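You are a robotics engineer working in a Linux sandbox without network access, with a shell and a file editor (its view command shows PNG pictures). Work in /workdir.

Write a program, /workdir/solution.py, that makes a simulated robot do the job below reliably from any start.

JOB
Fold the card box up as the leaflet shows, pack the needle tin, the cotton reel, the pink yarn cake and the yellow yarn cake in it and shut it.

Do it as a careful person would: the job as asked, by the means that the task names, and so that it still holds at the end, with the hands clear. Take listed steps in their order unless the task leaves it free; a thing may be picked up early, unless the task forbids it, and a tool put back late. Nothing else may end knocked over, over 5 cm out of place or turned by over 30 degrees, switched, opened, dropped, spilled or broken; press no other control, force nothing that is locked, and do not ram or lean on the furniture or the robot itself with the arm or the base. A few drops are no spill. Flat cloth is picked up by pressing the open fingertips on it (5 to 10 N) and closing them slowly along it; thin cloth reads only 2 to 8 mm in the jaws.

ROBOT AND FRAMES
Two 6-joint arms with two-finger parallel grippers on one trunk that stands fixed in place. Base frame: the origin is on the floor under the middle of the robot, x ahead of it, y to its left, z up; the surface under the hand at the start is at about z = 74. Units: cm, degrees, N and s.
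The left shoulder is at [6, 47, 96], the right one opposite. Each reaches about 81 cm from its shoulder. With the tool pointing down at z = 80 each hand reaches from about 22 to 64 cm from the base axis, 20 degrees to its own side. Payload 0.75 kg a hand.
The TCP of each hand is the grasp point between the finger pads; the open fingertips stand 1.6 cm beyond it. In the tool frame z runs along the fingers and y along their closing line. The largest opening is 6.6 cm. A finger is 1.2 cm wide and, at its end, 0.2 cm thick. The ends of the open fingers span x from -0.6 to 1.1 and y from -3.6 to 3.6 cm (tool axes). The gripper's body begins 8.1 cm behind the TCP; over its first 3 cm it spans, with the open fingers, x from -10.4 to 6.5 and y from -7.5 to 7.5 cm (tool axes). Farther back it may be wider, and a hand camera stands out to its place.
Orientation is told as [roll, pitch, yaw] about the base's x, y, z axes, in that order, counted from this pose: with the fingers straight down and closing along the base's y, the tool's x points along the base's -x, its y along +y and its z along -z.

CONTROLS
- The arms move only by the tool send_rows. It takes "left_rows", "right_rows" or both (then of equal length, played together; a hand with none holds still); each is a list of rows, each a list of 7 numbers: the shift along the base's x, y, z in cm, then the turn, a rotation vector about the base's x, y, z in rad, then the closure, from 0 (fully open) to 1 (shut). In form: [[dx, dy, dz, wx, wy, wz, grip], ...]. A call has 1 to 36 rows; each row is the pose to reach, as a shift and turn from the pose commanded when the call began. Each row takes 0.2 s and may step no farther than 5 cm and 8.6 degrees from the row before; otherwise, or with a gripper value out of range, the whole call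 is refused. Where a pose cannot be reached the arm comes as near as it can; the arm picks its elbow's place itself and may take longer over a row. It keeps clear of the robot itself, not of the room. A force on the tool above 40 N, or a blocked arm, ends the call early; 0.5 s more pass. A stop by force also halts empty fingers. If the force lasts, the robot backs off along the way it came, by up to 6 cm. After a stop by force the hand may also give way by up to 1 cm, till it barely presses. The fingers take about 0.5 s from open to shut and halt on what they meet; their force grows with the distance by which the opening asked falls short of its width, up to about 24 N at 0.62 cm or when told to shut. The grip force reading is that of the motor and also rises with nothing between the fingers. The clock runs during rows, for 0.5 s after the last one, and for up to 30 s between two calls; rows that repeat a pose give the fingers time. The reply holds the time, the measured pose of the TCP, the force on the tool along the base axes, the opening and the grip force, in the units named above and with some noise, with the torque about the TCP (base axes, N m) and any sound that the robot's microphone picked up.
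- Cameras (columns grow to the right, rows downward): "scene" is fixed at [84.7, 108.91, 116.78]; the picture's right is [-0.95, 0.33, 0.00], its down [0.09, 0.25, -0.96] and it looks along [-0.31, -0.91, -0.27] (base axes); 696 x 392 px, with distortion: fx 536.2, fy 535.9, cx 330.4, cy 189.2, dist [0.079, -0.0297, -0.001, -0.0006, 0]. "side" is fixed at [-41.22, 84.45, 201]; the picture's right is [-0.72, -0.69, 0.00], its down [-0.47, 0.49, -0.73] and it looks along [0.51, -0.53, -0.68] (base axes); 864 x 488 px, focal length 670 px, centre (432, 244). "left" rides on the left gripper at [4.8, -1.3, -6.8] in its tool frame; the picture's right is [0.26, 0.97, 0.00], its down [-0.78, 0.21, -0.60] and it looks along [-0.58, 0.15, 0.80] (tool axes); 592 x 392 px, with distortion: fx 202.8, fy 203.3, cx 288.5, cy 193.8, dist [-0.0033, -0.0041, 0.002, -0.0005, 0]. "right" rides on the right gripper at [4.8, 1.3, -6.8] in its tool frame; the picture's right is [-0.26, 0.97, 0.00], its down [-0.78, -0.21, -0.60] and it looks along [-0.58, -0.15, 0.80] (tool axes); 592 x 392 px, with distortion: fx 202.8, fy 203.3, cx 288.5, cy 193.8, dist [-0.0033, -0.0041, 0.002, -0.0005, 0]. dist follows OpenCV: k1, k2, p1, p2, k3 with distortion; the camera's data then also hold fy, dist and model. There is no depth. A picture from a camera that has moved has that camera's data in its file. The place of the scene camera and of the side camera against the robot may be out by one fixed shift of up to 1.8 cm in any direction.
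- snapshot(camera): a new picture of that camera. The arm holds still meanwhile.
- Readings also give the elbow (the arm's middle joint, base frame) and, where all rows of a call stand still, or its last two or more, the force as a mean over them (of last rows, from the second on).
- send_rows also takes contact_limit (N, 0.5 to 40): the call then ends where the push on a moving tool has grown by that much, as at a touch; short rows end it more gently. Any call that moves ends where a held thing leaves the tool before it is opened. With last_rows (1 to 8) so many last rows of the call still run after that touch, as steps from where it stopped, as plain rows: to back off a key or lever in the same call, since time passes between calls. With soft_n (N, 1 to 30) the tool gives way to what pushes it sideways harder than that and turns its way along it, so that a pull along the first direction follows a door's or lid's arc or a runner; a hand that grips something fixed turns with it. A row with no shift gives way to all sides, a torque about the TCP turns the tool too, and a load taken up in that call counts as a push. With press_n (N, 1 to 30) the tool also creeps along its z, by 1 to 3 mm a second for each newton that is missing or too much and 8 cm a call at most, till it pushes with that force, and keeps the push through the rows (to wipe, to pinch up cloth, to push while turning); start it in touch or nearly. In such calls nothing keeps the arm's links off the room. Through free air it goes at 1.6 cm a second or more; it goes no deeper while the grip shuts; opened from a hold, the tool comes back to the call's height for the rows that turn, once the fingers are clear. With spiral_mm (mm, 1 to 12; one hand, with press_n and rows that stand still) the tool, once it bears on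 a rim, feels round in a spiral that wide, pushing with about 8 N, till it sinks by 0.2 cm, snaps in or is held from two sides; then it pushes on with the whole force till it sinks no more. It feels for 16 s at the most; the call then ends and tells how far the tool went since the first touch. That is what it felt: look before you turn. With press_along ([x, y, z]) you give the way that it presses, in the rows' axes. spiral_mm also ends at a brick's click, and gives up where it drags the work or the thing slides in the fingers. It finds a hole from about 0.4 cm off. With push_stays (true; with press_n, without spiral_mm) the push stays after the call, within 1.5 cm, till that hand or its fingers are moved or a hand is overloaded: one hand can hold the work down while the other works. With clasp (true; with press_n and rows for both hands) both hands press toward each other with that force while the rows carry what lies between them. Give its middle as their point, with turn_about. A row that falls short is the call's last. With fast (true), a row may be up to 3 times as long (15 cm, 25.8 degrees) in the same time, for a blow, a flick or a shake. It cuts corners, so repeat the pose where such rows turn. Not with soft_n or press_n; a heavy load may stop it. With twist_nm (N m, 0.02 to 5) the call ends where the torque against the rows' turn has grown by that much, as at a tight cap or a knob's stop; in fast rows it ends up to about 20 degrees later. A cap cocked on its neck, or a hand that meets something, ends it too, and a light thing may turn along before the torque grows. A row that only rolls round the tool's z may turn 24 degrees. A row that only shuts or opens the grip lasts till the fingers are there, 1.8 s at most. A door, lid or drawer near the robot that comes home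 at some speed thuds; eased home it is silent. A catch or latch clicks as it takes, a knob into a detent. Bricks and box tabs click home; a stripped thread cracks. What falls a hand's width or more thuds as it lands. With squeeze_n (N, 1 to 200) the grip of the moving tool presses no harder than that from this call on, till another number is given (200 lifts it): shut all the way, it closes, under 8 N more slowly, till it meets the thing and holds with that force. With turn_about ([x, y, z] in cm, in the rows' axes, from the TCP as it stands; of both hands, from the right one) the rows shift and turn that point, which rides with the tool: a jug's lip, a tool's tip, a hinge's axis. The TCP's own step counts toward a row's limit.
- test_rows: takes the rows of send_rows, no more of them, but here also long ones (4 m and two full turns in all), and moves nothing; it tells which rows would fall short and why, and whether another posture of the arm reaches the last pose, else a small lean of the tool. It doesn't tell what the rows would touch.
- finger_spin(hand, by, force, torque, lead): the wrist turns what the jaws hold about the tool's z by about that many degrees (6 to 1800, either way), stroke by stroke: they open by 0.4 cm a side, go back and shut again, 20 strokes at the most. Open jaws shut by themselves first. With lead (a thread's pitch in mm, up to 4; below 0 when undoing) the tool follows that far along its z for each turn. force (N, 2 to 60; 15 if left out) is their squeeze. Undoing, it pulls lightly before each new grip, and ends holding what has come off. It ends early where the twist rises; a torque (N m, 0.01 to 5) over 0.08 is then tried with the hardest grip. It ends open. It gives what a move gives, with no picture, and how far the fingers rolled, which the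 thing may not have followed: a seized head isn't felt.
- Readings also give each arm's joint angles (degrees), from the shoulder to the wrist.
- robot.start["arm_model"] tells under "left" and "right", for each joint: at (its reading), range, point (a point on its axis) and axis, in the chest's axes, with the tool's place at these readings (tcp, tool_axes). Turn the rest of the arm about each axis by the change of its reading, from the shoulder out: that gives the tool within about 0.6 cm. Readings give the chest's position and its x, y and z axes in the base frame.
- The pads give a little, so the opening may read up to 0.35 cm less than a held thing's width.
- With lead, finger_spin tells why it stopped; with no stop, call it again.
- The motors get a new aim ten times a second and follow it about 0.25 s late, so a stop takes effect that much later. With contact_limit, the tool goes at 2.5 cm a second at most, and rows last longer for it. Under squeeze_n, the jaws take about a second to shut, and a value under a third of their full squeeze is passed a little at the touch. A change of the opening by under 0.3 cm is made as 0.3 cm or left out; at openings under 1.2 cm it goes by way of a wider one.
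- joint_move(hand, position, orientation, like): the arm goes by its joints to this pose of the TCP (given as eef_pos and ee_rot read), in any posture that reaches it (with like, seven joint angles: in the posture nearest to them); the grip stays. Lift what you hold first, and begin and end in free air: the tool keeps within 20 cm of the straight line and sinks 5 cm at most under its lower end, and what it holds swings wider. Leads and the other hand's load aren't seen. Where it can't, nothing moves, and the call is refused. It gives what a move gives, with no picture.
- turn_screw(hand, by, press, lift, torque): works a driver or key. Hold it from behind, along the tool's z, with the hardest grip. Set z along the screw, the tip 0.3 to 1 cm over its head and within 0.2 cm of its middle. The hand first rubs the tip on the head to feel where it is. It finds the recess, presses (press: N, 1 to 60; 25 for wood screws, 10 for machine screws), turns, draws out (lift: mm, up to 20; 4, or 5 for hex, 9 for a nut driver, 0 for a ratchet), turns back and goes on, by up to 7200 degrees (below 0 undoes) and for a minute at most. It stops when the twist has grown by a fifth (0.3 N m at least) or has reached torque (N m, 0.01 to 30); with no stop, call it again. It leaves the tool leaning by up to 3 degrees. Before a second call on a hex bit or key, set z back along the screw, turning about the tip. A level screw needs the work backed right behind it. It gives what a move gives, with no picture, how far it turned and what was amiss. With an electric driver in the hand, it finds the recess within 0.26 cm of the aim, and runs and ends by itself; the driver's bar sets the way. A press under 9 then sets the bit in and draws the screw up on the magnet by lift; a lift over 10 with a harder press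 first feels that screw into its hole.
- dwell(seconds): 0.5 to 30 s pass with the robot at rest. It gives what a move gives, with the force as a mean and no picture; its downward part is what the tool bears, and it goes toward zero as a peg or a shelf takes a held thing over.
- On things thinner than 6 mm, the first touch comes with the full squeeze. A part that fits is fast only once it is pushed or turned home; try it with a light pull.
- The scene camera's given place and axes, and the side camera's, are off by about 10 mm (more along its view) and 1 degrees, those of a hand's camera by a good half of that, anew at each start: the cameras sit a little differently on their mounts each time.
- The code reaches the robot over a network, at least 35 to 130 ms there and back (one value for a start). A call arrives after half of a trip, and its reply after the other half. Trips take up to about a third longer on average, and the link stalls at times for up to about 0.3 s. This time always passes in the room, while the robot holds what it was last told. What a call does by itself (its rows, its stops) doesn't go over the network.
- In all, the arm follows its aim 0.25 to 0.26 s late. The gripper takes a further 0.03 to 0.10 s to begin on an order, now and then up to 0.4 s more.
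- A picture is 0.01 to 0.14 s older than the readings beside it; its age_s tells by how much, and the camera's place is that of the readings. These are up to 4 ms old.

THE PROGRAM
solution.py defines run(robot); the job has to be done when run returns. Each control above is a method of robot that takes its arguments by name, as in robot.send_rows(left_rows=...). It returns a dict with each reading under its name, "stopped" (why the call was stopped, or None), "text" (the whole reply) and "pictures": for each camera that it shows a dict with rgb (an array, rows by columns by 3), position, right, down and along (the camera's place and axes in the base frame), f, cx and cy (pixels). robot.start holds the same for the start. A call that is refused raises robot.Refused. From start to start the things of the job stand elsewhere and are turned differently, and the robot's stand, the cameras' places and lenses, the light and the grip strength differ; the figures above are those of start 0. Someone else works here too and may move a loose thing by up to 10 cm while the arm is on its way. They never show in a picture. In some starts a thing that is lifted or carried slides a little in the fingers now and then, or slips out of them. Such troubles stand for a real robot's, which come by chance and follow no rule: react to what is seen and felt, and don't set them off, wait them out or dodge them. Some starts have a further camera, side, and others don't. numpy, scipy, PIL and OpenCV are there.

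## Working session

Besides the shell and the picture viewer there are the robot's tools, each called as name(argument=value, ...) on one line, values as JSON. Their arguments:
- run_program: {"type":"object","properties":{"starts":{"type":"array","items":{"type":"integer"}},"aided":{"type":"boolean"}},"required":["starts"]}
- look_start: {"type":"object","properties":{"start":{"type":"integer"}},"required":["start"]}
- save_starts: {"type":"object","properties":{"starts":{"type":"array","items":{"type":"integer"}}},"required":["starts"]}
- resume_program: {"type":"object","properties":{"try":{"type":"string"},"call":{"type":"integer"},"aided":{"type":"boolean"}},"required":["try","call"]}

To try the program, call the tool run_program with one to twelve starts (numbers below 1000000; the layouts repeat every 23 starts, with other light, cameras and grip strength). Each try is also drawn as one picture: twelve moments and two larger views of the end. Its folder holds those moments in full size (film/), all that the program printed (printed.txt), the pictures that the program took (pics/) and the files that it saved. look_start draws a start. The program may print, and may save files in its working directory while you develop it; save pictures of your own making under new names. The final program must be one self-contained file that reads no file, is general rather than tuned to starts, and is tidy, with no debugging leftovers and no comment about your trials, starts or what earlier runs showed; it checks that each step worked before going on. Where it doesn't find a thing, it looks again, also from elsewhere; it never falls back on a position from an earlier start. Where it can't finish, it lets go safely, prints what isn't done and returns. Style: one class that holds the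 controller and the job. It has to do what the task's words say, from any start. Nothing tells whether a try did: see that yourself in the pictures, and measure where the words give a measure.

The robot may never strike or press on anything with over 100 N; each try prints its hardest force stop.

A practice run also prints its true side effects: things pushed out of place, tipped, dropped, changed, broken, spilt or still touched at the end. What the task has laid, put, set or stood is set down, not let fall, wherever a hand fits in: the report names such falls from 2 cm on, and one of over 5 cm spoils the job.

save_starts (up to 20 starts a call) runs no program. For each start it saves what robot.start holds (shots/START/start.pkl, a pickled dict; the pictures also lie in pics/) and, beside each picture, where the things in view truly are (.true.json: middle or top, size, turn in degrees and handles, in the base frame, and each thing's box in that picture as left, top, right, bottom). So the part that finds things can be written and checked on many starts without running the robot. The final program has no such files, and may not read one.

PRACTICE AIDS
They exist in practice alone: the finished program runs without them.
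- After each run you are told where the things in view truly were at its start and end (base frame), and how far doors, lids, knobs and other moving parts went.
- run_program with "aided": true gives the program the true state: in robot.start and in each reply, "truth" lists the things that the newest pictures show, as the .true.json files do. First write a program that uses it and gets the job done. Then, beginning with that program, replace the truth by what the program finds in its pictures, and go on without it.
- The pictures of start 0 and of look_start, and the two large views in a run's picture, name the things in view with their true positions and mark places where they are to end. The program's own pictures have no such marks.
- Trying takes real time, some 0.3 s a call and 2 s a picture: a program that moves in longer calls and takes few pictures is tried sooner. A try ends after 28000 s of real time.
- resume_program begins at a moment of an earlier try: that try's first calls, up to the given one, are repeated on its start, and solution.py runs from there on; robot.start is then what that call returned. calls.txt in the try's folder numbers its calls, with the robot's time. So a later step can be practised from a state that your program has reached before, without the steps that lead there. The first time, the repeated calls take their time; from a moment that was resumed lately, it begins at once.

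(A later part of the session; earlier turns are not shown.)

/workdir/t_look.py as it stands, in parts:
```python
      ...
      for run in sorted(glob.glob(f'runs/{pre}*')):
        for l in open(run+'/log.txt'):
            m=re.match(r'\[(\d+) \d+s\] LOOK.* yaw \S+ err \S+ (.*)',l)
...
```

View /workdir/runs/094_start66/film.png

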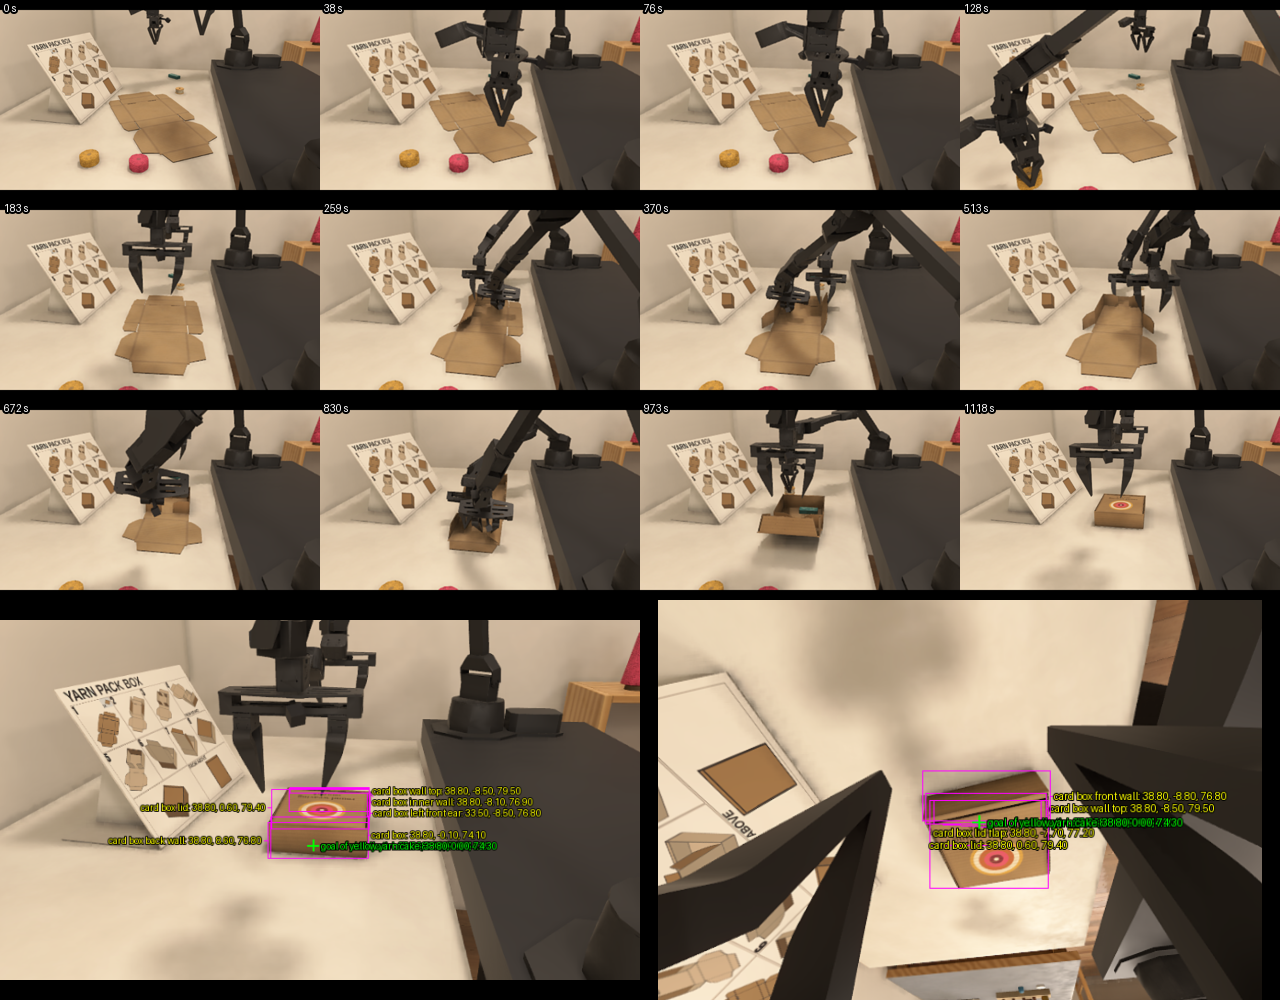

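```bash
cd /workdir; grep -H "MISHAP" runs/08[3-9]*/log.txt runs/09*/log.txt | sed 's/runs\///; s/\/log.txt//' | awk -F'MISHAP' '{split($1,a,":"); k=a[1] " " $2; if(!(k in s)){s[k]=1; print}}' | sed 's/until:[0-9]* | //' | cut -c1-170; grep -H "left the tool\|STOP" runs/08[3-9]*/log.txt runs/09*/log.txt | cut -c1-330 | head -30
```

```text
083_start1:[326 646s] MISHAP fold:1210 | fold_flank:957 | lift:944 | go:940 | move:294 | play:336 a move was stopped
083_start1:[471 914s] MISHAP act:1348 | pick_up:1320 the pink yarn cake is not between the fingers
083_start2:[415 873s] MISHAP act:1349 | carry:1327 | go:344 | move:294 | play:336 a move was stopped
083_start2:[511 1068s] MISHAP act:1384 | go:344 | move:294 | play:336 a move was stopped
083_start2:[532 1116s] MISHAP act:1386 | go:344 | move:294 | play:336 a move was stopped
083_start2:[560 1177s] MISHAP run:1425 | f:1522 | shut_lid:1400 | until:750 it did not work in several tries
083_start3:[45 76s] MISHAP put_aside:863 | pick_up:1320 the yellow yarn cake is not between the fingers
083_start4:[292 613s] MISHAP fold:1210 | fold_flank:957 | lift:944 | go:940 | move:294 | play:336 a move was stopped
083_start7:[265 508s] MISHAP run:1425 | f:1522 | fold_side:1000 | until:750 it did not work in several tries
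083_start8:[424 886s] MISHAP act:1384 | go:344 | move:294 | play:336 a move was stopped
083_start8:[458 959s] MISHAP act:1386 | go:344 | move:294 | play:336 a move was stopped
083_start8:[469 978s] MISHAP run:1425 | f:1522 | shut_lid:1400 | until:750 it did not work in several tries
083_start9:[473 988s] MISHAP act:1348 | pick_up:1320 the yellow yarn cake is not between the fingers
085_start8:[490 1053s] MISHAP run:1472 | f:1569 | shut_lid:1447 | until:759 it did not work in several tries
086_start12:[45 77s] MISHAP put_aside:897 | pick_up:1359 the pink yarn cake is not between the fingers
086_start12:[192 366s] MISHAP act:1066 the ear is not between the fingers
086_start12:[228 468s] MISHAP run:1481 | f:1578 | fold_ears:1079 | fold_ear:1071 | until:774 it did not work in several tries
086_start16:[143 289s] MISHAP act:1066 the ear is not between the fingers
086_start16:[191 411s] MISHAP run:1481 | f:1578 | fold_ears:1079 | fold_ear:1071 | until:774 it did not work in several tries
086_start19:[146 254s] MISHAP act:1037 | fold_flank:996 | lift:985 | go:979 | move:300 | play:342 a move was stopped
086_start19:[318 612s] MISHAP act:1202 | grip_tray:944 | go:350 | move:300 | play:342 a move was stopped
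087_start1:[331 602s] MISHAP run:1493 | f:1590 | lock_front_wall:1179 | until:780 it did not work in several tries
087_start12:[203 378s] MISHAP act:1074 | go:350 | move:300 | play:342 a move was stopped
087_start12:[218 403s] MISHAP done:1062 | look:615 the box is not to be seen
087_start12:[264 466s] MISHAP run:1493 | f:1590 | fold_ears:1089 | fold_ear:1078 | until:780 it did not work in several tries
087_start2:[222 454s] MISHAP act:1074 | go:350 | move:300 | play:342 a move was stopped
087_start2:[237 478s] MISHAP done:1062 | look:615 the box is not to be seen
087_start2:[283 544s] MISHAP run:1493 | f:1590 | fold_ears:1089 | fold_ear:1078 | until:780 it did not work in several tries
087_start22:[182 356s] MISHAP act:1074 | go:350 | move:300 | play:342 a move was stopped
087_start22:[197 381s] MISHAP done:1062 | look:615 the box is not to be seen
087_start22:[243 447s] MISHAP run:1493 | f:1590 | fold_ears:1089 | fold_ear:1078 | until:780 it did not work in several tries
087_start3:[324 610s] MISHAP run:1493 | f:1590 | lock_front_wall:1179 | until:780 it did not work in several tries
087_start4:[130 229s] MISHAP act:1043 | fold_flank:1002 | lift:991 | go:985 | move:300 | play:342 a move was stopped
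087_start4:[247 469s] MISHAP done:1062 | look:615 the box is not to be seen
087_start4:[293 534s] MISHAP run:1493 | f:1590 | fold_ears:1089 | fold_ear:1078 | until:780 it did not work in several tries
087_start5:[252 482s] MISHAP act:1074 | go:350 | move:300 | play:342 a move was stopped
087_start5:[267 505s] MISHAP done:1062 | look:615 the box is not to be seen
087_start5:[313 566s] MISHAP run:1493 | f:1590 | fold_ears:1089 | fold_ear:1078 | until:780 it did not work in several tries
087_start6:[201 372s] MISHAP act:1074 | go:350 | move:300 | play:342 a move was stopped
087_start6:[216 396s] MISHAP done:1062 | look:615 the box is not to be seen
087_start6:[262 458s] MISHAP run:1493 | f:1590 | fold_ears:1089 | fold_ear:1078 | until:780 it did not work in several tries
087_start7:[317 610s] MISHAP run:1493 | f:1590 | lock_front_wall:1179 | until:780 it did not work in several tries
087_start8:[138 254s] MISHAP act:1043 | fold_flank:1016 | go:985 | move:300 | play:342 a move was stopped
087_start8:[323 608s] MISHAP run:1493 | f:1590 | lock_front_wall:1179 | until:780 it did not work in several tries
087_start9:[199 387s] MISHAP act:1074 | go:350 | move:300 | play:342 a move was stopped
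087_start9:[214 412s] MISHAP done:1062 | look:615 the box is not to be seen
087_start9:[260 478s] MISHAP run:1493 | f:1590 | fold_ears:1089 | fold_ear:1078 | until:780 it did not work in several tries
088_start1:[45 75s] MISHAP put_aside:901 | pick_up:1367 the pink yarn cake is not between the fingers
088_start12:[293 576s] MISHAP run:1489 | f:1586 | lock_front_wall:1177 | until:778 it did not work in several tries
088_start22:[56 100s] MISHAP put_aside:901 | pick_up:1367 the pink yarn cake is not between the fingers
088_start3:[392 827s] MISHAP act:1398 | pick_up:1367 the cotton reel is not between the fingers
088_start4:[359 769s] MISHAP act:1398 | pick_up:1367 the needle tin is not between the fingers
088_start4:[377 798s] MISHAP act:1399 | carry:1374 | go:354 | move:304 | play:346 a move was stopped
088_start4:[492 990s] MISHAP act:1394 | sight_thing:1356 the needle tin does not stay in view
088_start8:[399 830s] MISHAP act:1398 | pick_up:1367 the yellow yarn cake is not between the fingers
088_start9:[373 821s] MISHAP act:1398 | pick_up:1367 the needle tin is not between the fingers
088_start9:[403 881s] MISHAP act:1398 | pick_up:1363 | go:354 | move:293 the wrist would have to turn right round
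090_start4:[389 876s] MISHAP act:1411 | sight_thing:1363 the needle tin does not stay in view
090_start4:[677 1276s] MISHAP act:1415 | pick_up:1384 the needle tin is not between the fingers
090_start4:[683 1286s] MISHAP run:1506 | f:1603 | pack:1418 | until:782 it did not work in several tries
091_start4:[399 907s] MISHAP act:1399 | sight_thing:1360 | search_thing:871 the needle tin is not to be seen
091_start4:[554 1144s] MISHAP run:1494 | f:1591 | pack:1406 | until:782 it did not work in several tries
092_start4:[412 936s] MISHAP act:1407 | pick_up:1370 | go:356 | move:295 the wrist would have to turn right round
093_start23:[449 926s] MISHAP run:1501 | f:1602 | fold_flap:1303 | fold_on_lid:1254 | until:784 it did not work in several tries
093_start25:[45 76s] MISHAP put_aside:907 | pick_up:1374 the cotton reel is not between the fingers
093_start29:[129 201s] MISHAP put_aside:904 | sight_thing:1363 the cotton reel does not stay in view
094_start29:[58 101s] MISHAP act:1046 | bring_box:928 | drag_blank:949 | move:307 | play:349 a move was stopped
094_start49:[445 949s] MISHAP act:1411 | pick_up:1378 the yellow yarn cake is not between the fingers
094_start66:[67 107s] MISHAP put_aside:908 | pick_up:1378 the yellow yarn cake is not between the fingers
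runs/083_start1/log.txt:[241 471s] act:1118<until:747  L[-0.1  6.8  0.8] d[ 0.1 -0.2  0.3] F[ 2. -1.  2.] o0.0 R[ 0.1 -7.3  2.9] d[ 0.1 -0.1  0.2] F[2. 2. 2.] o3.26 inner wall=37.3 front ear-1=91.9  STOP stopped in row 2 (right hand): the held thing left the tool; the commanded pose is now the measured one 
runs/083_start1/log.txt:[243 473s] act:1118<until:747  L[-0.1  6.7  0.8] d[ 0.1 -0.3  0.3] F[ 1. -0.  2.] o0.0 R[ 0.1 -7.6  2.4] d[ 0.1 -0.1  0.1] F[2. 2. 1.] o2.48 inner wall=53.6 front ear-1=90.8  STOP stopped in row 2 (right hand): the held thing left the tool; the commanded pose is now the measured one 
runs/083_start2/log.txt:[253 520s] act:1118<until:747  L[-0.1  6.9  0.8] d[ 0.  -0.   0.3] F[-4.  4.  2.] o0.0 R[ 0.1 -7.3  3. ] d[ 0.1 -0.2  0.3] F[-1. -1.  2.] o3.55 inner wall=34.0 front ear-1=92.1  STOP stopped in row 2 (right hand): the held thing left the tool; the commanded pose is now the measured one 
runs/083_start2/log.txt:[415 873s] carry:1327<act:1349  R[  2.4 -23.5   9.2] d[  4.9 -20.2   0.2] F[-1. -0. -0.] o1.05   STOP stopped in row 10 (right hand): the held thing left the tool; the commanded pose is now the measured one 
runs/083_start2/log.txt:[511 1068s] act:1384<until:747  L[ 0.5 28.8  0.3] d[  0.5  19.8 -18.6] F[-9.  4. 19.] o0.0 R[ 0.  -9.   3.6] d[ 0.  -0.1  0.1] F[ 0.  0. -1.] o3.99   STOP stopped in row 8 (left hand): the force on the tool passed its limit at 45 N (the readings are from after the stop); the commanded pose is now the meas
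runs/083_start2/log.txt:[532 1116s] act:1386<until:747  L[ 1.7  6.3 12.2] d[1.7 0.4 6. ] F[ 4. -3.  0.] o6.45 R[ 0.8 -9.6  3.1] d[ 0.8 -0.7 -0.4] F[ 0. -1. -1.] o3.99 back wall=65.2 lid=58.2  STOP stopped in row 20 (left hand): the force on the tool passed its limit at 44 N (the readings are from after the stop); the commanded p
runs/083_start2/log.txt:[549 1158s] act:1386<until:747  L[ 1.9  6.2 12.3] d[1.9 0.3 6.2] F[ 4. -2.  1.] o6.47 R[ 1.  -9.6  3.3] d[ 1.  -0.7 -0.2] F[ 1. -0. -1.] o3.99 back wall=65.6 lid=58.2  STOP stopped in row 21 (left hand): the force on the tool passed its limit at 46 N (the readings are from after the stop); the commanded p
runs/083_start3/log.txt:[310 647s] act:1118<until:747  L[0.1 6.8 0.7] d[ 0.2 -0.1  0.2] F[0. 1. 2.] o0.0 R[-0.1 -7.2  2.9] d[-0.1 -0.   0.3] F[-0. -1.  2.] o3.35 inner wall=34.2 front ear+1=90.5  STOP stopped in row 2 (right hand): the held thing left the tool; the commanded pose is now the measured one 
runs/083_start4/log.txt:[207 432s] act:1118<until:747  L[-0.   7.1  0.7] d[0.  0.  0.2] F[-3.  3.  1.] o0.0 R[ 0.  -7.1  2.9] d[0.  0.  0.2] F[2. 1. 1.] o3.38 inner wall=37.2  STOP stopped in row 2 (right hand): the held thing left the tool; the commanded pose is now the measured one 
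runs/083_start4/log.txt:[209 435s] act:1118<until:747  L[-0.   7.1  0.7] d[0.  0.  0.2] F[-2.  3.  1.] o0.0 R[-0.  -7.4  2.3] d[-0.  0.  0.] F[3. 3. 0.] o2.56 inner wall=55.2 front ear+1=89.6 front ear-1=90.5  STOP stopped in row 2 (right hand): the held thing left the tool; the commanded pose is now the measured one 
runs/083_start5/log.txt:[204 415s] act:1118<until:747  L[-0.2  6.9  0.7] d[ 0.1 -0.1  0.2] F[-1.  1.  2.] o0.0 R[ 0.1 -7.2  2.9] d[ 0.1 -0.1  0.3] F[-0.  0.  0.] o3.32 inner wall=36.1  STOP stopped in row 2 (right hand): the held thing left the tool; the commanded pose is now the measured one 
runs/083_start8/log.txt:[182 386s] act:1118<until:747  L[0.1 7.  0.7] d[ 0.2 -0.1  0.2] F[-3.  2.  2.] o0.0 R[-0.  -7.2  3. ] d[-0.  -0.1  0.3] F[ 1. -1.  1.] o3.22 inner wall=36.5 front ear-1=90.5  STOP stopped in row 2 (right hand): the held thing left the tool; the commanded pose is now the measured one 
runs/083_start8/log.txt:[184 388s] act:1118<until:747  L[0.1 7.  0.7] d[ 0.2 -0.1  0.2] F[-2.  3.  1.] o0.0 R[ 0.1 -7.4  2.3] d[0.1 0.  0. ] F[0. 1. 1.] o2.77 inner wall=51.9  STOP stopped in row 2 (right hand): the held thing left the tool; the commanded pose is now the measured one 
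runs/083_start8/log.txt:[424 886s] act:1384<until:747  L[ 0.2 29.8  0.3] d[  0.2  20.9 -18.6] F[-1. -2.  1.] o0.0 R[ 0.  -9.1  3.5] d[ 0.  -0.1  0. ] F[-2. -0. -1.] o3.96   STOP stopped in row 7 (left hand): the force on the tool passed its limit at 45 N (the readings are from after the stop); the commanded pose is now the measu
runs/083_start8/log.txt:[440 917s] act:1384<until:747  L[ 0.  29.7  0.4] d[  0.   20.8 -18.5] F[-1.  1.  0.] o0.0 R[ 0.1 -9.1  3.6] d[ 0.1 -0.1  0.1] F[-2. -0. -1.] o3.96   STOP stopped in row 7 (left hand): the force on the tool passed its limit at 48 N (the readings are from after the stop); the commanded pose is now the measu
runs/083_start8/log.txt:[458 959s] act:1386<until:747  L[ 1.7  5.9 12.2] d[1.7 0.  6. ] F[2. 2. 8.] o6.59 R[ 1.  -9.9  3.3] d[ 1.  -0.9 -0.2] F[-0. -1.  0.] o3.96 inner wall=97.3 back wall=65.4 lid=58.3  STOP stopped in row 20 (left hand): the force on the tool passed its limit at 46 N (the readings are from after the stop); the
runs/086_start10/log.txt:[219 443s] act:1157<until:771  L[0.1 6.9 0.6] d[ 0.1 -0.2  0.1] F[-1.  1.  3.] o0.0 R[-0.  -7.2  3. ] d[-0.  -0.1  0.3] F[2. 2. 2.] o3.33 inner wall=34.1  STOP stopped in row 2 (right hand): the held thing left the tool; the commanded pose is now the measured one 
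runs/086_start10/log.txt:[221 445s] act:1157<until:771  L[0.2 6.9 0.6] d[ 0.2 -0.2  0.1] F[-0.  2.  2.] o0.0 R[-0.1 -7.5  2.5] d[-0.1 -0.   0.2] F[1. 2. 1.] o2.75 inner wall=50.6 front ear-1=91.1  STOP stopped in row 2 (right hand): the held thing left the tool; the commanded pose is now the measured one 
runs/086_start11/log.txt:[217 444s] act:1157<until:771  L[-0.1  6.9  0.7] d[-0.1 -0.1  0.2] F[-4.  5.  2.] o0.0 R[ 0.2 -7.2  3.1] d[ 0.2 -0.1  0.4] F[5. 3. 4.] o3.43 inner wall=34.5  STOP stopped in row 2 (right hand): the held thing left the tool; the commanded pose is now the measured one 
runs/086_start11/log.txt:[218 446s] act:1157<until:771  L[-0.1  6.9  0.7] d[-0.1 -0.2  0.2] F[-4.  4.  2.] o0.0 R[ 0.3 -7.2  2.9] d[ 0.3 -0.   0.2] F[0. 1. 1.] o3.4 inner wall=37.8 front ear-1=89.9  STOP stopped in row 1 (right hand): the held thing left the tool; the commanded pose is now the measured one 
runs/086_start11/log.txt:[220 448s] act:1157<until:771  L[0.  6.9 0.7] d[ 0.  -0.2  0.2] F[-3.  4.  3.] o0.0 R[ 0.2 -7.6  2.4] d[ 0.2 -0.1  0.2] F[4. 4. 1.] o2.54 inner wall=54.4  STOP stopped in row 2 (right hand): the held thing left the tool; the commanded pose is now the measured one 
runs/086_start13/log.txt:[205 428s] act:1157<until:771  L[-0.1  6.8  0.7] d[ 0.1 -0.2  0.2] F[-0. -0.  1.] o0.0 R[ 0.1 -7.2  3.1] d[ 0.1 -0.1  0.4] F[-0.  0.  2.] o3.23 inner wall=33.9  STOP stopped in row 2 (right hand): the held thing left the tool; the commanded pose is now the measured one 
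runs/086_start13/log.txt:[207 430s] act:1157<until:771  L[-0.   6.7  0.8] d[ 0.2 -0.3  0.3] F[ 1. -0.  2.] o0.0 R[ 0.1 -7.5  2.5] d[ 0.1 -0.1  0.2] F[1. 1. 1.] o2.54 inner wall=52.8  STOP stopped in row 2 (right hand): the held thing left the tool; the commanded pose is now the measured one 
runs/086_start15/log.txt:[195 414s] act:1157<until:771  L[0.  7.1 0.7] d[ 0.1 -0.1  0.2] F[ 1. -1.  0.] o0.0 R[ 0.  -7.3  3. ] d[ 0.  -0.1  0.3] F[2. 2. 1.] o3.28 inner wall=36.7  STOP stopped in row 2 (right hand): the held thing left the tool; the commanded pose is now the measured one 
runs/086_start17/log.txt:[208 432s] act:1157<until:771  L[0.1 6.9 0.8] d[ 0.1 -0.1  0.3] F[ 2. -1.  2.] o0.0 R[ 0.2 -7.5  2.7] d[0.2 0.  0.4] F[1. 2. 0.] o2.79 inner wall=47.9  STOP stopped in row 2 (right hand): the held thing left the tool; the commanded pose is now the measured one 
runs/086_start18/log.txt:[216 458s] act:1157<until:771  L[-0.2  6.8  0.7] d[-0.1 -0.2  0.2] F[-1.  1.  4.] o0.0 R[ 0.1 -7.7  2.6] d[ 0.1 -0.3  0.3] F[1. 0. 1.] o2.5 front wall=88.6 wall top=96.2 inner wall=54.6 front ear+1=89.7 front ear-1=90.0  STOP stopped in row 2 (right hand): the held thing left the tool; the commanded pose
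runs/086_start19/log.txt:[146 254s] lift:985<fold_flank:996  L[ 4.6 -0.5  0.9] d[ 0.3 -0.   0.4] F[ 3. -2. -1.] o0.0 R[-9.8 -2.2  0.2] d[ 0.1 -0.2 -0.2] F[ 1. -1.  1.] o6.56   STOP stopped in row 6 (left hand): the force on the tool passed its limit at 40 N (the readings are from after the stop); the commanded pose is now the me
runs/086_start19/log.txt:[258 513s] act:1157<until:771  L[0.  6.9 0.8] d[ 0.1 -0.1  0.3] F[-0.  0.  2.] o0.0 R[ 0.  -7.   3.4] d[ 0.  -0.1  0.2] F[1. 2. 0.] o3.92 front wall=88.9 wall top=97.4 inner wall=21.4 front ear-1=91.1  STOP stopped in row 2 (right hand): the held thing left the tool; the commanded pose is now the measure
runs/086_start19/log.txt:[260 515s] act:1157<until:771  L[-0.   6.9  0.8] d[ 0.  -0.2  0.3] F[1. 1. 2.] o0.0 R[ 0.1 -7.2  2.7] d[ 0.1 -0.1  0. ] F[3. 2. 1.] o3.51 inner wall=36.6  STOP stopped in row 2 (right hand): the held thing left the tool; the commanded pose is now the measured one 
runs/086_start19/log.txt:[318 612s] grip_tray:944<act:1202  R[ 0.9 -7.4  5.5] d[0.9 1.  3. ] F[ 4.  3. -1.] o3.21 wall top=93.8 inner wall=85.4 side-1=90.1  STOP stopped in row 3 (right hand): the force on the tool passed its limit at 40 N (the readings are from after the stop); the commanded pose is now the measured one 
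```

```bash
cd /workdir && cat build.sh && ./build.sh && wc main.py && python3 -m pyflakes main.py; awk 'length>100' main.py | wc -l; diff -r prog prog_094 && echo same
```

```text
#!/bin/bash
cat prog/a_head.py prog/b_motion.py prog/c_vision.py prog/d_job.py > main.py
 1514  8993 77168 main.py
9
same
python3.13: No module named pyflakes
```

```bash
cd /workdir && cat prog/a_head.py prog/b_motion.py
```

```text
"""Fold a card box along its creases, pack four things into it and shut it.

Units are cm, degrees and N.  Moves are given for the fingertips in the box frame: its origin lies
on the table under the middle of the box's floor, y runs toward the lid and x away from the robot.
The hand on the lid's side is the back hand, the other one the front hand.  Where the lid lies to
the right, the frame is a mirror image and the hands swap their parts.
"""
import re
from collections import namedtuple
from functools import partial
from types import SimpleNamespace

import cv2
import numpy as np
from scipy.ndimage import map_coordinates
from scipy.spatial.transform import Rotation

# The arms.
HANDS = {'left': 1, 'right': -1}
SHOULDER = {'left': np.array([6.0, 47.0, 96.0]), 'right': np.array([6.0, -47.0, 96.0])}
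ELBOW_OFFSET, LINK, WRIST_TO_TCP = 5.95, 30.0, 19.98
WRIST_REACH = 58.3
JOINT_LOW = np.array([-174, -103, 3, -174, -104, -172.5])
JOINT_HIGH = np.array([174, 69, 177, 174, 125, 172.5])
JOINT_STIFFNESS = np.array([50, 330, 300, 12, 42, 12.0])  # N m / rad
JOINT_FRICTION = np.array([0.25, 0.23, 0.24, 0.1, 0.11, 0.22])  # lag that it causes, unloaded
GEAR_FRICTION = np.array([0.3, 0.42, 0.35, 0.2, 0.2, 0.2])  # further lag, as a part of the load's
OFFSET_SPREAD = np.array([1.2, 0.7, 0.8, 2.0, 1.5, 2.5])  # how wrong a joint's reading may be
MOUNT_SPREAD = np.array([0.4, 0.4, 0.4, 0.8, 0.8, 0.8])  # the same for a hand camera's mount
TOOL_DOWN = np.diag([-1.0, 1.0, -1.0])
FINGERTIP = np.array([0.36, 0.0, 1.63])
OPEN = 6.6

# The work place, in the base frame with y counted toward the lid.
TABLE_HEIGHT = 74.0
NEAR_X, FAR_X = 37.7, 39.7
FOLDING_Y, LID_Y, PACKING_Y = -2.3, -12.0, 0.0
WORK_AREA = np.array([[20.0, -30.0], [55.5, 36.0]])
# Places to look from, for the left hand: fingertip, then the arguments of lean().
SURVEY = [((47, 40, 20), (0, 0, 180)), ((38, 24, 18), (0, 0, 90)), ((42, 8, 14), (0, 0, 135)),
          ((33, 2, 20), (0, 0, 200)), ((38, -2, 14), (90, 35, 180)), ((40, 10, 16), (90, 25, 260)),
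          ((34, 26, 22), (0, 0, 180)), ((30, 42, 20), (0, 0, 180))]
SEARCH = [((36, 34, 22), (0, 0, 180)), ((50, 32, 20), (0, 0, 165)), ((50, 48, 20), (0, 0, 180)),
          ((30, 48, 20), (0, 0, 180)), ((28, 24, 20), (0, 0, 180)), ((40, 12, 22), (0, 0, 180))]

# The things, in the order of packing.  Colours are log(red / green) and log(green / blue) against
# the table's; a slot is a place in the box, with y counted to the robot's left.
Thing = namedtuple('Thing', 'length width height grips redness yellowness slot')
THINGS = {'needle tin': Thing(7.0, 3.0, 1.8, [3.0, 1.8], (-2, -0.15), (-0.3, 0.2), (-2.5, -3.5)),
          'cotton reel': Thing(4.0, 4.0, 2.3, [3.7], (0.05, 0.3), (0.17, 0.47), (4.3, -3.0)),
          'pink yarn cake': Thing(4.8, 4.8, 2.4, [4.7], (0.42, 2), (-0.6, 0.1), (-3.0, 2.7)),
          'yellow yarn cake': Thing(4.8, 4.8, 2.4, [4.7], (0.05, 0.4), (0.42, 2), (3.6, 2.7))}

# A fingertip place, a tool orientation, an opening and a force to exert; None keeps what is set.
Way = namedtuple('Way', 'tip tool opening push', defaults=(None,) * 4)
NO_PUSH = np.zeros(3)
INSIDE, OUTSIDE = 1, -1
COMPASS = np.array([(np.cos(a), np.sin(a), 0) for a in np.radians(np.arange(0, 360, 15))])


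def vec(*values):
    return np.array(values, float)


def unit(v):
    return v / np.maximum(np.linalg.norm(v, axis=-1, keepdims=True), 1e-9)


def sind(angle):
    return np.sin(np.radians(angle))


def cosd(angle):
    return np.cos(np.radians(angle))


def heading(v):
    return np.degrees(np.arctan2(v[1], v[0]))


def wrapped(angle):
    return (angle + 180) % 360 - 180


def rot(x=0.0, y=0.0, z=0.0):
    """The rotation matrix of a rotation vector."""
    return cv2.Rodrigues(np.radians(vec(x, y, z)))[0]


def turn_between(first, second):
    return Rotation.from_matrix(second @ first.T).as_rotvec(degrees=True)


def lean(toward, tilt, camera):
    """The tool pointing down, its body tilted toward one heading, its camera toward another."""
    return rot(-tilt * sind(toward), tilt * cosd(toward)) @ rot(z=camera - 180) @ TOOL_DOWN


def robust_step(misfit, x, spread, scale, weight=1.0):
    """One step toward the x that keeps misfit(x) small, outliers aside, and x within its spread."""
    error = misfit(x)
    slope = np.column_stack([(misfit(x + e) - error) * 1e3 for e in np.eye(len(x)) * 1e-3])
    step = np.zeros(len(x))
    for _ in range(8):
        weighted = slope.T * (weight / (scale ** 2 + (error + slope @ step) ** 2))
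        covariance = np.linalg.inv(weighted @ slope + np.diag(spread ** -2.0))
        step = -covariance @ (weighted @ error + x / spread ** 2)
    return x + step, np.sqrt(np.diag(covariance))


def panel(parent, crease, outward, corners):
    """A panel of the flat blank, with points along its rim and the rim's direction at each."""
    corners = np.array(corners, float)
    if cv2.contourArea(corners.astype(np.float32), oriented=True) < 0:
        corners = corners[::-1]
    rim, along = [], []
    for start, end in zip(corners, np.roll(corners, -1, axis=0)):
        count = int(np.linalg.norm(end - start) / 0.6) + 1
        rim += [[*(start + (end - start) * (i + 0.5) / count), 0] for i in range(count)]
        along += [[*unit(end - start), 0]] * count
    return SimpleNamespace(parent=parent, crease=vec(*crease, 0), rim=np.array(rim),
                           along=np.array(along), axis=np.cross(vec(*outward, 0), vec(0, 0, 1)))


def blank():
    """The panels of the blank, parents first.  Paired ones carry the sign of their x."""
    def across(parent, crease, *half):
        outward = (0, np.sign(half[-1][1] - crease))
        return panel(parent, (0, crease), outward, [*half, *[(-x, y) for x, y in half[::-1]]])

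    panels = {
        'floor': across(None, -8.66, (8.15, -8.66), (8.15, 8.66)),
        'front wall': across('floor', -8.66, (8.15, -8.66), (8.15, -13.98)),
        'wall top': across('front wall', -13.98, (7.75, -13.98), (7.75, -14.64)),
        'inner wall': across('wall top', -14.64, (7.75, -14.64), (7.75, -19.78), (5.9, -19.78),
                             (5.9, -20.09), (2.9, -20.09), (2.9, -19.78)),
        'back wall': across('floor', 8.66, (8.15, 8.66), (8.15, 13.94)),
        'lid': across('back wall', 13.94, (7.85, 13.94), (7.85, 30.25)),
        'flap': across('lid', 30.25, (7.27, 30.25), (6.07, 34.83))}
    for s in (1, -1):
        panels['side', s] = panel('floor', (s * 8.15, 0), (s, 0), vec(s, 1) * [
            (8.15, -8.31), (13.47, -8.31), (13.47, 8.31), (8.15, 8.31)])
        for end, k in (('front ear', -1), ('back ear', 1)):
            panels[end, s] = panel(('side', s), (0, k * 8.31), (0, k), vec(s, k) * [
                (8.5, 8.31), (13.28, 8.31), (13.28, 12.34), (12.28, 14.35), (8.5, 14.35)])
        panels['wing', s] = panel('lid', (s * 7.7, 0), (s, 0), vec(s, 1) * [
            (7.7, 14.3), (9.28, 15.1), (10.89, 17.0), (12.22, 19.52), (12.22, 27.91), (7.7, 29.7)])
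    return panels


PANELS = blank()
HALF_CARD = 0.14
TRAY_GRIP = vec(0, -8.33, 2.5)
TRAY_FOLDS = {'front wall': 89.5, 'wall top': 85.0, 'inner wall': 95.0,
              **{(name, s): 89.5 for name in ('side', 'front ear', 'back ear') for s in (1, -1)}}
# For a side that stands under an angle: how far to bend it and for how many seconds.
SIDE_BENDS = [(60, 130, 1), (82, 150, 9), (90, 154, 9)]
# The lid as it lies open, as it springs back from an attempt to shut it, and shut.
LID_STATES = [{'back wall': 25.0, 'lid': 0.0, 'flap': 70.0},
              {'back wall': 54.0, 'lid': 48.0, 'flap': 60.0},
              {'back wall': 89.0, 'lid': 89.0, 'flap': 90.0}]
LID_PANELS = ('lid', 'flap', ('wing', 1), ('wing', -1))


class BoxPacker:
    """The controller of both arms and the job that it does."""

    def __init__(self, robot):
        self.robot = robot
        self.readings = robot.start
        self.sounds = ''
        self.tints = {}
        self.offsets = {hand: np.zeros(6) for hand in HANDS}
        self.mounts = {hand: np.zeros(6) for hand in HANDS}
        self.goal, self.slack, self.sent, self.push = {}, {}, {}, {}
        self.opening = {hand: OPEN for hand in HANDS}
        self.adrift = set()
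        self.start_from_readings()
        self.origin, self.axes, self.mirror = vec(0, 0, TABLE_HEIGHT), np.eye(3), 1
        self.front, self.back = 'right', 'left'
        self.table_edge = 15.0
        self.angles = {name: 0.0 for name in PANELS}
        self.places = {}
        self.surveyed = []
        self.carrying = False

    # The arm's geometry and give.

    @staticmethod
    def arm(hand, joints):
        """The TCP, the tool's axes and each joint's axis and place, in the base frame."""
        s = -HANDS[hand]
        root = rot(z=s * joints[0])
        upper = root @ rot(y=joints[1])
        fore = upper @ rot(y=joints[2])
        rolled = fore @ rot(z=s * joints[3])
        tool = rolled @ rot(y=joints[4]) @ rot(z=s * joints[5])
        shoulder = SHOULDER[hand]
        elbow = shoulder + upper @ vec(ELBOW_OFFSET, 0, LINK)
        wrist = elbow + LINK * fore[:, 2]
        axes = np.array([s * root[:, 2], root[:, 1], root[:, 1], s * fore[:, 2], rolled[:, 1],
                         s * tool[:, 2]])
        places = np.array([shoulder, shoulder, elbow, wrist, wrist, wrist])
        return wrist + WRIST_TO_TCP * tool[:, 2], tool, axes, places

    def joints_for(self, hand, tip, tool):
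        """The joint readings for a pose in the box frame; the tool leans in where it's too far."""
        tip = self.origin + self.axes @ tip - SHOULDER[hand]
        tool = self.axes @ tool * vec(1, self.mirror, 1)
        for _ in range(100):
            wrist = tip - tool @ (FINGERTIP + vec(0, 0, WRIST_TO_TCP))
            if np.linalg.norm(wrist) < WRIST_REACH:
                break
            tool = rot(*0.3 * unit(np.cross(tip, wrist))) @ tool
        else:
            raise RuntimeError('a place is out of reach')
        upper, kink = np.hypot(ELBOW_OFFSET, LINK), heading((LINK, ELBOW_OFFSET))
        bend = np.degrees(np.arccos((wrist @ wrist - upper ** 2 - LINK ** 2) / (2 * upper * LINK)))
        pitch = (heading((wrist[2], np.hypot(*wrist[:2])))
                 - heading((upper + LINK * cosd(bend), LINK * sind(bend))))
        rest = (rot(z=heading(wrist)) @ rot(y=pitch + bend)).T @ tool
        s, flip = -HANDS[hand], -1 if rest[0, 2] < 0 and rest[2, 2] > cosd(28) else 1
        joints = vec(s * heading(wrist), pitch - kink, bend + kink, s * heading(flip * rest[:, 2]),
                     flip * np.degrees(np.arccos(rest[2, 2])),
                     s * heading(flip * vec(-rest[2, 0], rest[2, 1])))
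        return np.clip(joints - self.offsets[hand], JOINT_LOW, JOINT_HIGH)

    def deflection(self, hand, joints, push):
        """How far the soft joints must be told ahead to bear the arm's weight and exert a push."""
        tcp, tool, axes, places = self.arm(hand, joints)
        upper, fore = (places[2] - places[1]) / LINK, (places[3] - places[2]) / LINK
        x, z, none = tool[:, 0], tool[:, 2], np.zeros(3)
        levers = np.array([none, 0.99 * upper + 0.58 * fore + 0.31 * z, 0.68 * fore + 0.12 * z,
                           0.53 * z, 0.14 * z + 0.1 * x, none])
        weight = (np.cross(levers, vec(0, 0, 1)) * axes).sum(1)
        torque = (np.cross(tcp + tool @ FINGERTIP - places, push) * axes).sum(1) / 100
        return weight + np.degrees(torque / JOINT_STIFFNESS)

    def joints(self, hand):
        return np.delete(self.readings[hand + '_joint angles'], 2)

    def box_pose(self, hand, joints):
        tcp, tool = self.arm(hand, joints + self.offsets[hand])[:2]
        return ((tcp + tool @ FINGERTIP - self.origin) @ self.axes,
                self.axes.T @ tool * vec(1, self.mirror, 1))

    def tip(self, hand):
        """Where the point between the fingertips is."""
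        return self.box_pose(hand, self.joints(hand))[0]

    def aim(self, hand):
        """What the hand was last told."""
        return Way(*self.box_pose(hand, self.goal[hand]), self.opening[hand], self.push[hand])

    def gap(self, hand):
        return self.readings[hand + '_opening']

    def in_box_frame(self, place):
        return (vec(place[0], place[1], self.origin[2]) - self.origin) @ self.axes

    # Moving.

    def note(self, reply):
        self.readings = reply
        self.sounds += ' '.join(re.findall('heard: .*', reply['text']))

    def start_from_readings(self):
        """Guess the commanded poses where they are unknown: at the start and after a stop."""
        for hand in HANDS:
            joints = self.joints(hand)
            self.goal[hand], self.slack[hand], self.push[hand] = joints, np.zeros(6), NO_PUSH
            self.sent[hand] = self.arm(hand, joints + self.deflection(hand, joints, NO_PUSH))[:2]
        self.adrift = set(HANDS)

    def anchor(self, hand):
        """In free air, make a guessed command certain by giving it as an absolute pose."""
        if hand in self.adrift:
            tcp, tool = self.sent[hand]
            angles = Rotation.from_matrix(tool @ TOOL_DOWN).as_euler('xyz', degrees=True)
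            self.note(self.robot.joint_move(hand=hand, position=tcp.tolist(),
                                            orientation=angles.tolist(),
                                            like=self.readings[hand + '_joint angles']))
            self.adrift.remove(hand)

    def move(self, ways, step=2.5, turn=7.0, hold=0, **options):
        """Take hands through lists of ways together, at so many cm and degrees a row."""
        last = {hand: self.aim(hand) for hand in ways}
        targets = {hand: [] for hand in ways}
        for leg in zip(*ways.values()):
            spans, count = {}, 1
            for hand, way in zip(ways, leg):
                start = last[hand]
                end = Way(*[old if new is None else new for old, new in zip(start, way)])
                first, final = (self.joints_for(hand, w.tip, w.tool) for w in (start, end))
                if np.abs(final - first).max() > 180 and min(start.tip[2], end.tip[2]) < 6:
                    raise RuntimeError('the wrist would have to turn right round')
                count = max(count, np.linalg.norm(end.tip - start.tip) / step,
                            np.linalg.norm(turn_between(start.tool, end.tool)) / turn,
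                            np.abs(final - first).max() / 9,
                            np.linalg.norm(end.push - start.push) / 5)
                spans[hand], last[hand] = (start, end, first, final), end
            for part in np.linspace(0, 1, int(np.ceil(count - 1e-3)) + 1)[1:]:
                for hand, (start, end, first, final) in spans.items():
                    tip, _, opening, push = (a + part * (b - a) for a, b in zip(start, end))
                    tool = self.box_pose(hand, first + part * (final - first))[1]
                    targets[hand].append((self.joints_for(hand, tip, tool), opening, push))
        self.play({hand: self.commands(hand, row + row[-1:] * hold)
                   for hand, row in targets.items()}, options)

    def commands(self, hand, targets):
        """The poses to command so that weight, push and friction leave the arm at its targets."""
        poses = []
        for joints, opening, push in targets:
            self.slack[hand] = np.clip(self.slack[hand] + 10 * (joints - self.goal[hand]), -1, 1)
            self.goal[hand], self.opening[hand], self.push[hand] = joints, opening, push
            load = self.deflection(hand, joints, self.axes @ push)
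            lag = self.slack[hand] * (JOINT_FRICTION + GEAR_FRICTION * np.abs(load))
            closure = float(np.clip(1 - opening / OPEN, 0, 1))
            poses.append((*self.arm(hand, joints + load + lag)[:2], closure))
        return poses

    def play(self, poses, options):
        """Send commanded poses as rows, halving the steps that are too long for one."""
        poses = [dict(zip(poses, row)) for row in zip(*poses.values())]
        while poses:
            before, count = self.sent, 0
            while count < min(len(poses), 36):
                row = poses[count]
                turns = {hand: turn_between(before[hand][1], row[hand][1]) for hand in row}
                if any(np.linalg.norm(row[hand][0] - before[hand][0]) > 4.9
                       or np.linalg.norm(turns[hand]) > 8.5 for hand in row):
                    poses.insert(count, {hand: ((before[hand][0] + row[hand][0]) / 2,
                                                rot(*turns[hand] / 2) @ before[hand][1],
                                                row[hand][2]) for hand in row})
                else:
                    before, count = row, count + 1
            rows = {hand + '_rows': [self.as_row(hand, *row[hand]) for row in poses[:count]]
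                    for hand in before}
            self.note(self.robot.send_rows(**rows, **options))
            self.sent = {**self.sent, **{hand: pose[:2] for hand, pose in before.items()}}
            text = self.readings['text']
            if 'left the tool' in text and not self.carrying:
                count = int(re.search(r'stopped in row (\d+)', text).group(1)) - 1
                kept = dict(self.goal), dict(self.slack), dict(self.push)
                self.start_from_readings()
                self.goal, self.slack, self.push = kept
            elif self.readings['stopped'] or 'out of reach' in text:
                self.start_from_readings()
                raise RuntimeError('a move was stopped')
            poses = poses[count:]

    def as_row(self, hand, tcp, tool, closure):
        turn = np.radians(turn_between(self.sent[hand][1], tool))
        return [*(tcp - self.sent[hand][0]).tolist(), *turn.tolist(), closure]

    def go(self, hand, *ways, **options):
        self.move({hand: ways}, **options)

    def wait(self, seconds):
        self.note(self.robot.dwell(seconds=seconds))

    def clear_height(self):
        """A height at which the fingertips pass over the box and the things."""
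        return max(9.0, max(part.rim[:, 2].max() for part in self.shape(self.angles).values()) + 3)

    def travel(self, hand, way, hold=0):
        """Go up, over and down to a way."""
        start = self.aim(hand).tip
        height = self.clear_height()
        if start[2] < height - 0.5:
            self.go(hand, Way(vec(*start[:2], height), push=NO_PUSH))
        self.anchor(hand)
        above = vec(*way.tip[:2], max(height, way.tip[2]))
        self.go(hand, way._replace(tip=above), way, step=3.5, hold=hold)

    def stand_by(self, hand, y=None):
        """Take a hand out of the other one's way."""
        home = 1 if hand == self.back else -1
        way = Way(vec(0, y or 4 + 26 * home, 19), lean(0, 0, 90 * home), OPEN)
        now = self.aim(hand)
        if np.linalg.norm(now.tip - way.tip) > 1.5 or (now.tool * way.tool).sum() < 2.97:
            self.travel(hand, way)

    def press(self, hand, x, y, tool, opening, force):
        """Hold the card down on the table."""
        self.travel(hand, Way(vec(x, y, 8), tool, opening))
        self.go(hand, Way(vec(x, y, 1.5)), Way(vec(x, y, 0.5)), Way(push=vec(0, 0, -force)), step=2)

    def back_off(self):
        """Stop pushing, let go and take both hands up."""
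        self.carrying = False
        for hand in HANDS:
            try:
                opening = min(self.gap(hand) + 1.5, OPEN)
                self.go(hand, Way(opening=opening, push=NO_PUSH), hold=3, squeeze_n=200)
                tip = self.aim(hand).tip
                self.go(hand, Way(vec(*tip[:2], max(tip[2], 18))), step=1.5)
            except (RuntimeError, self.robot.Refused):
                continue
```

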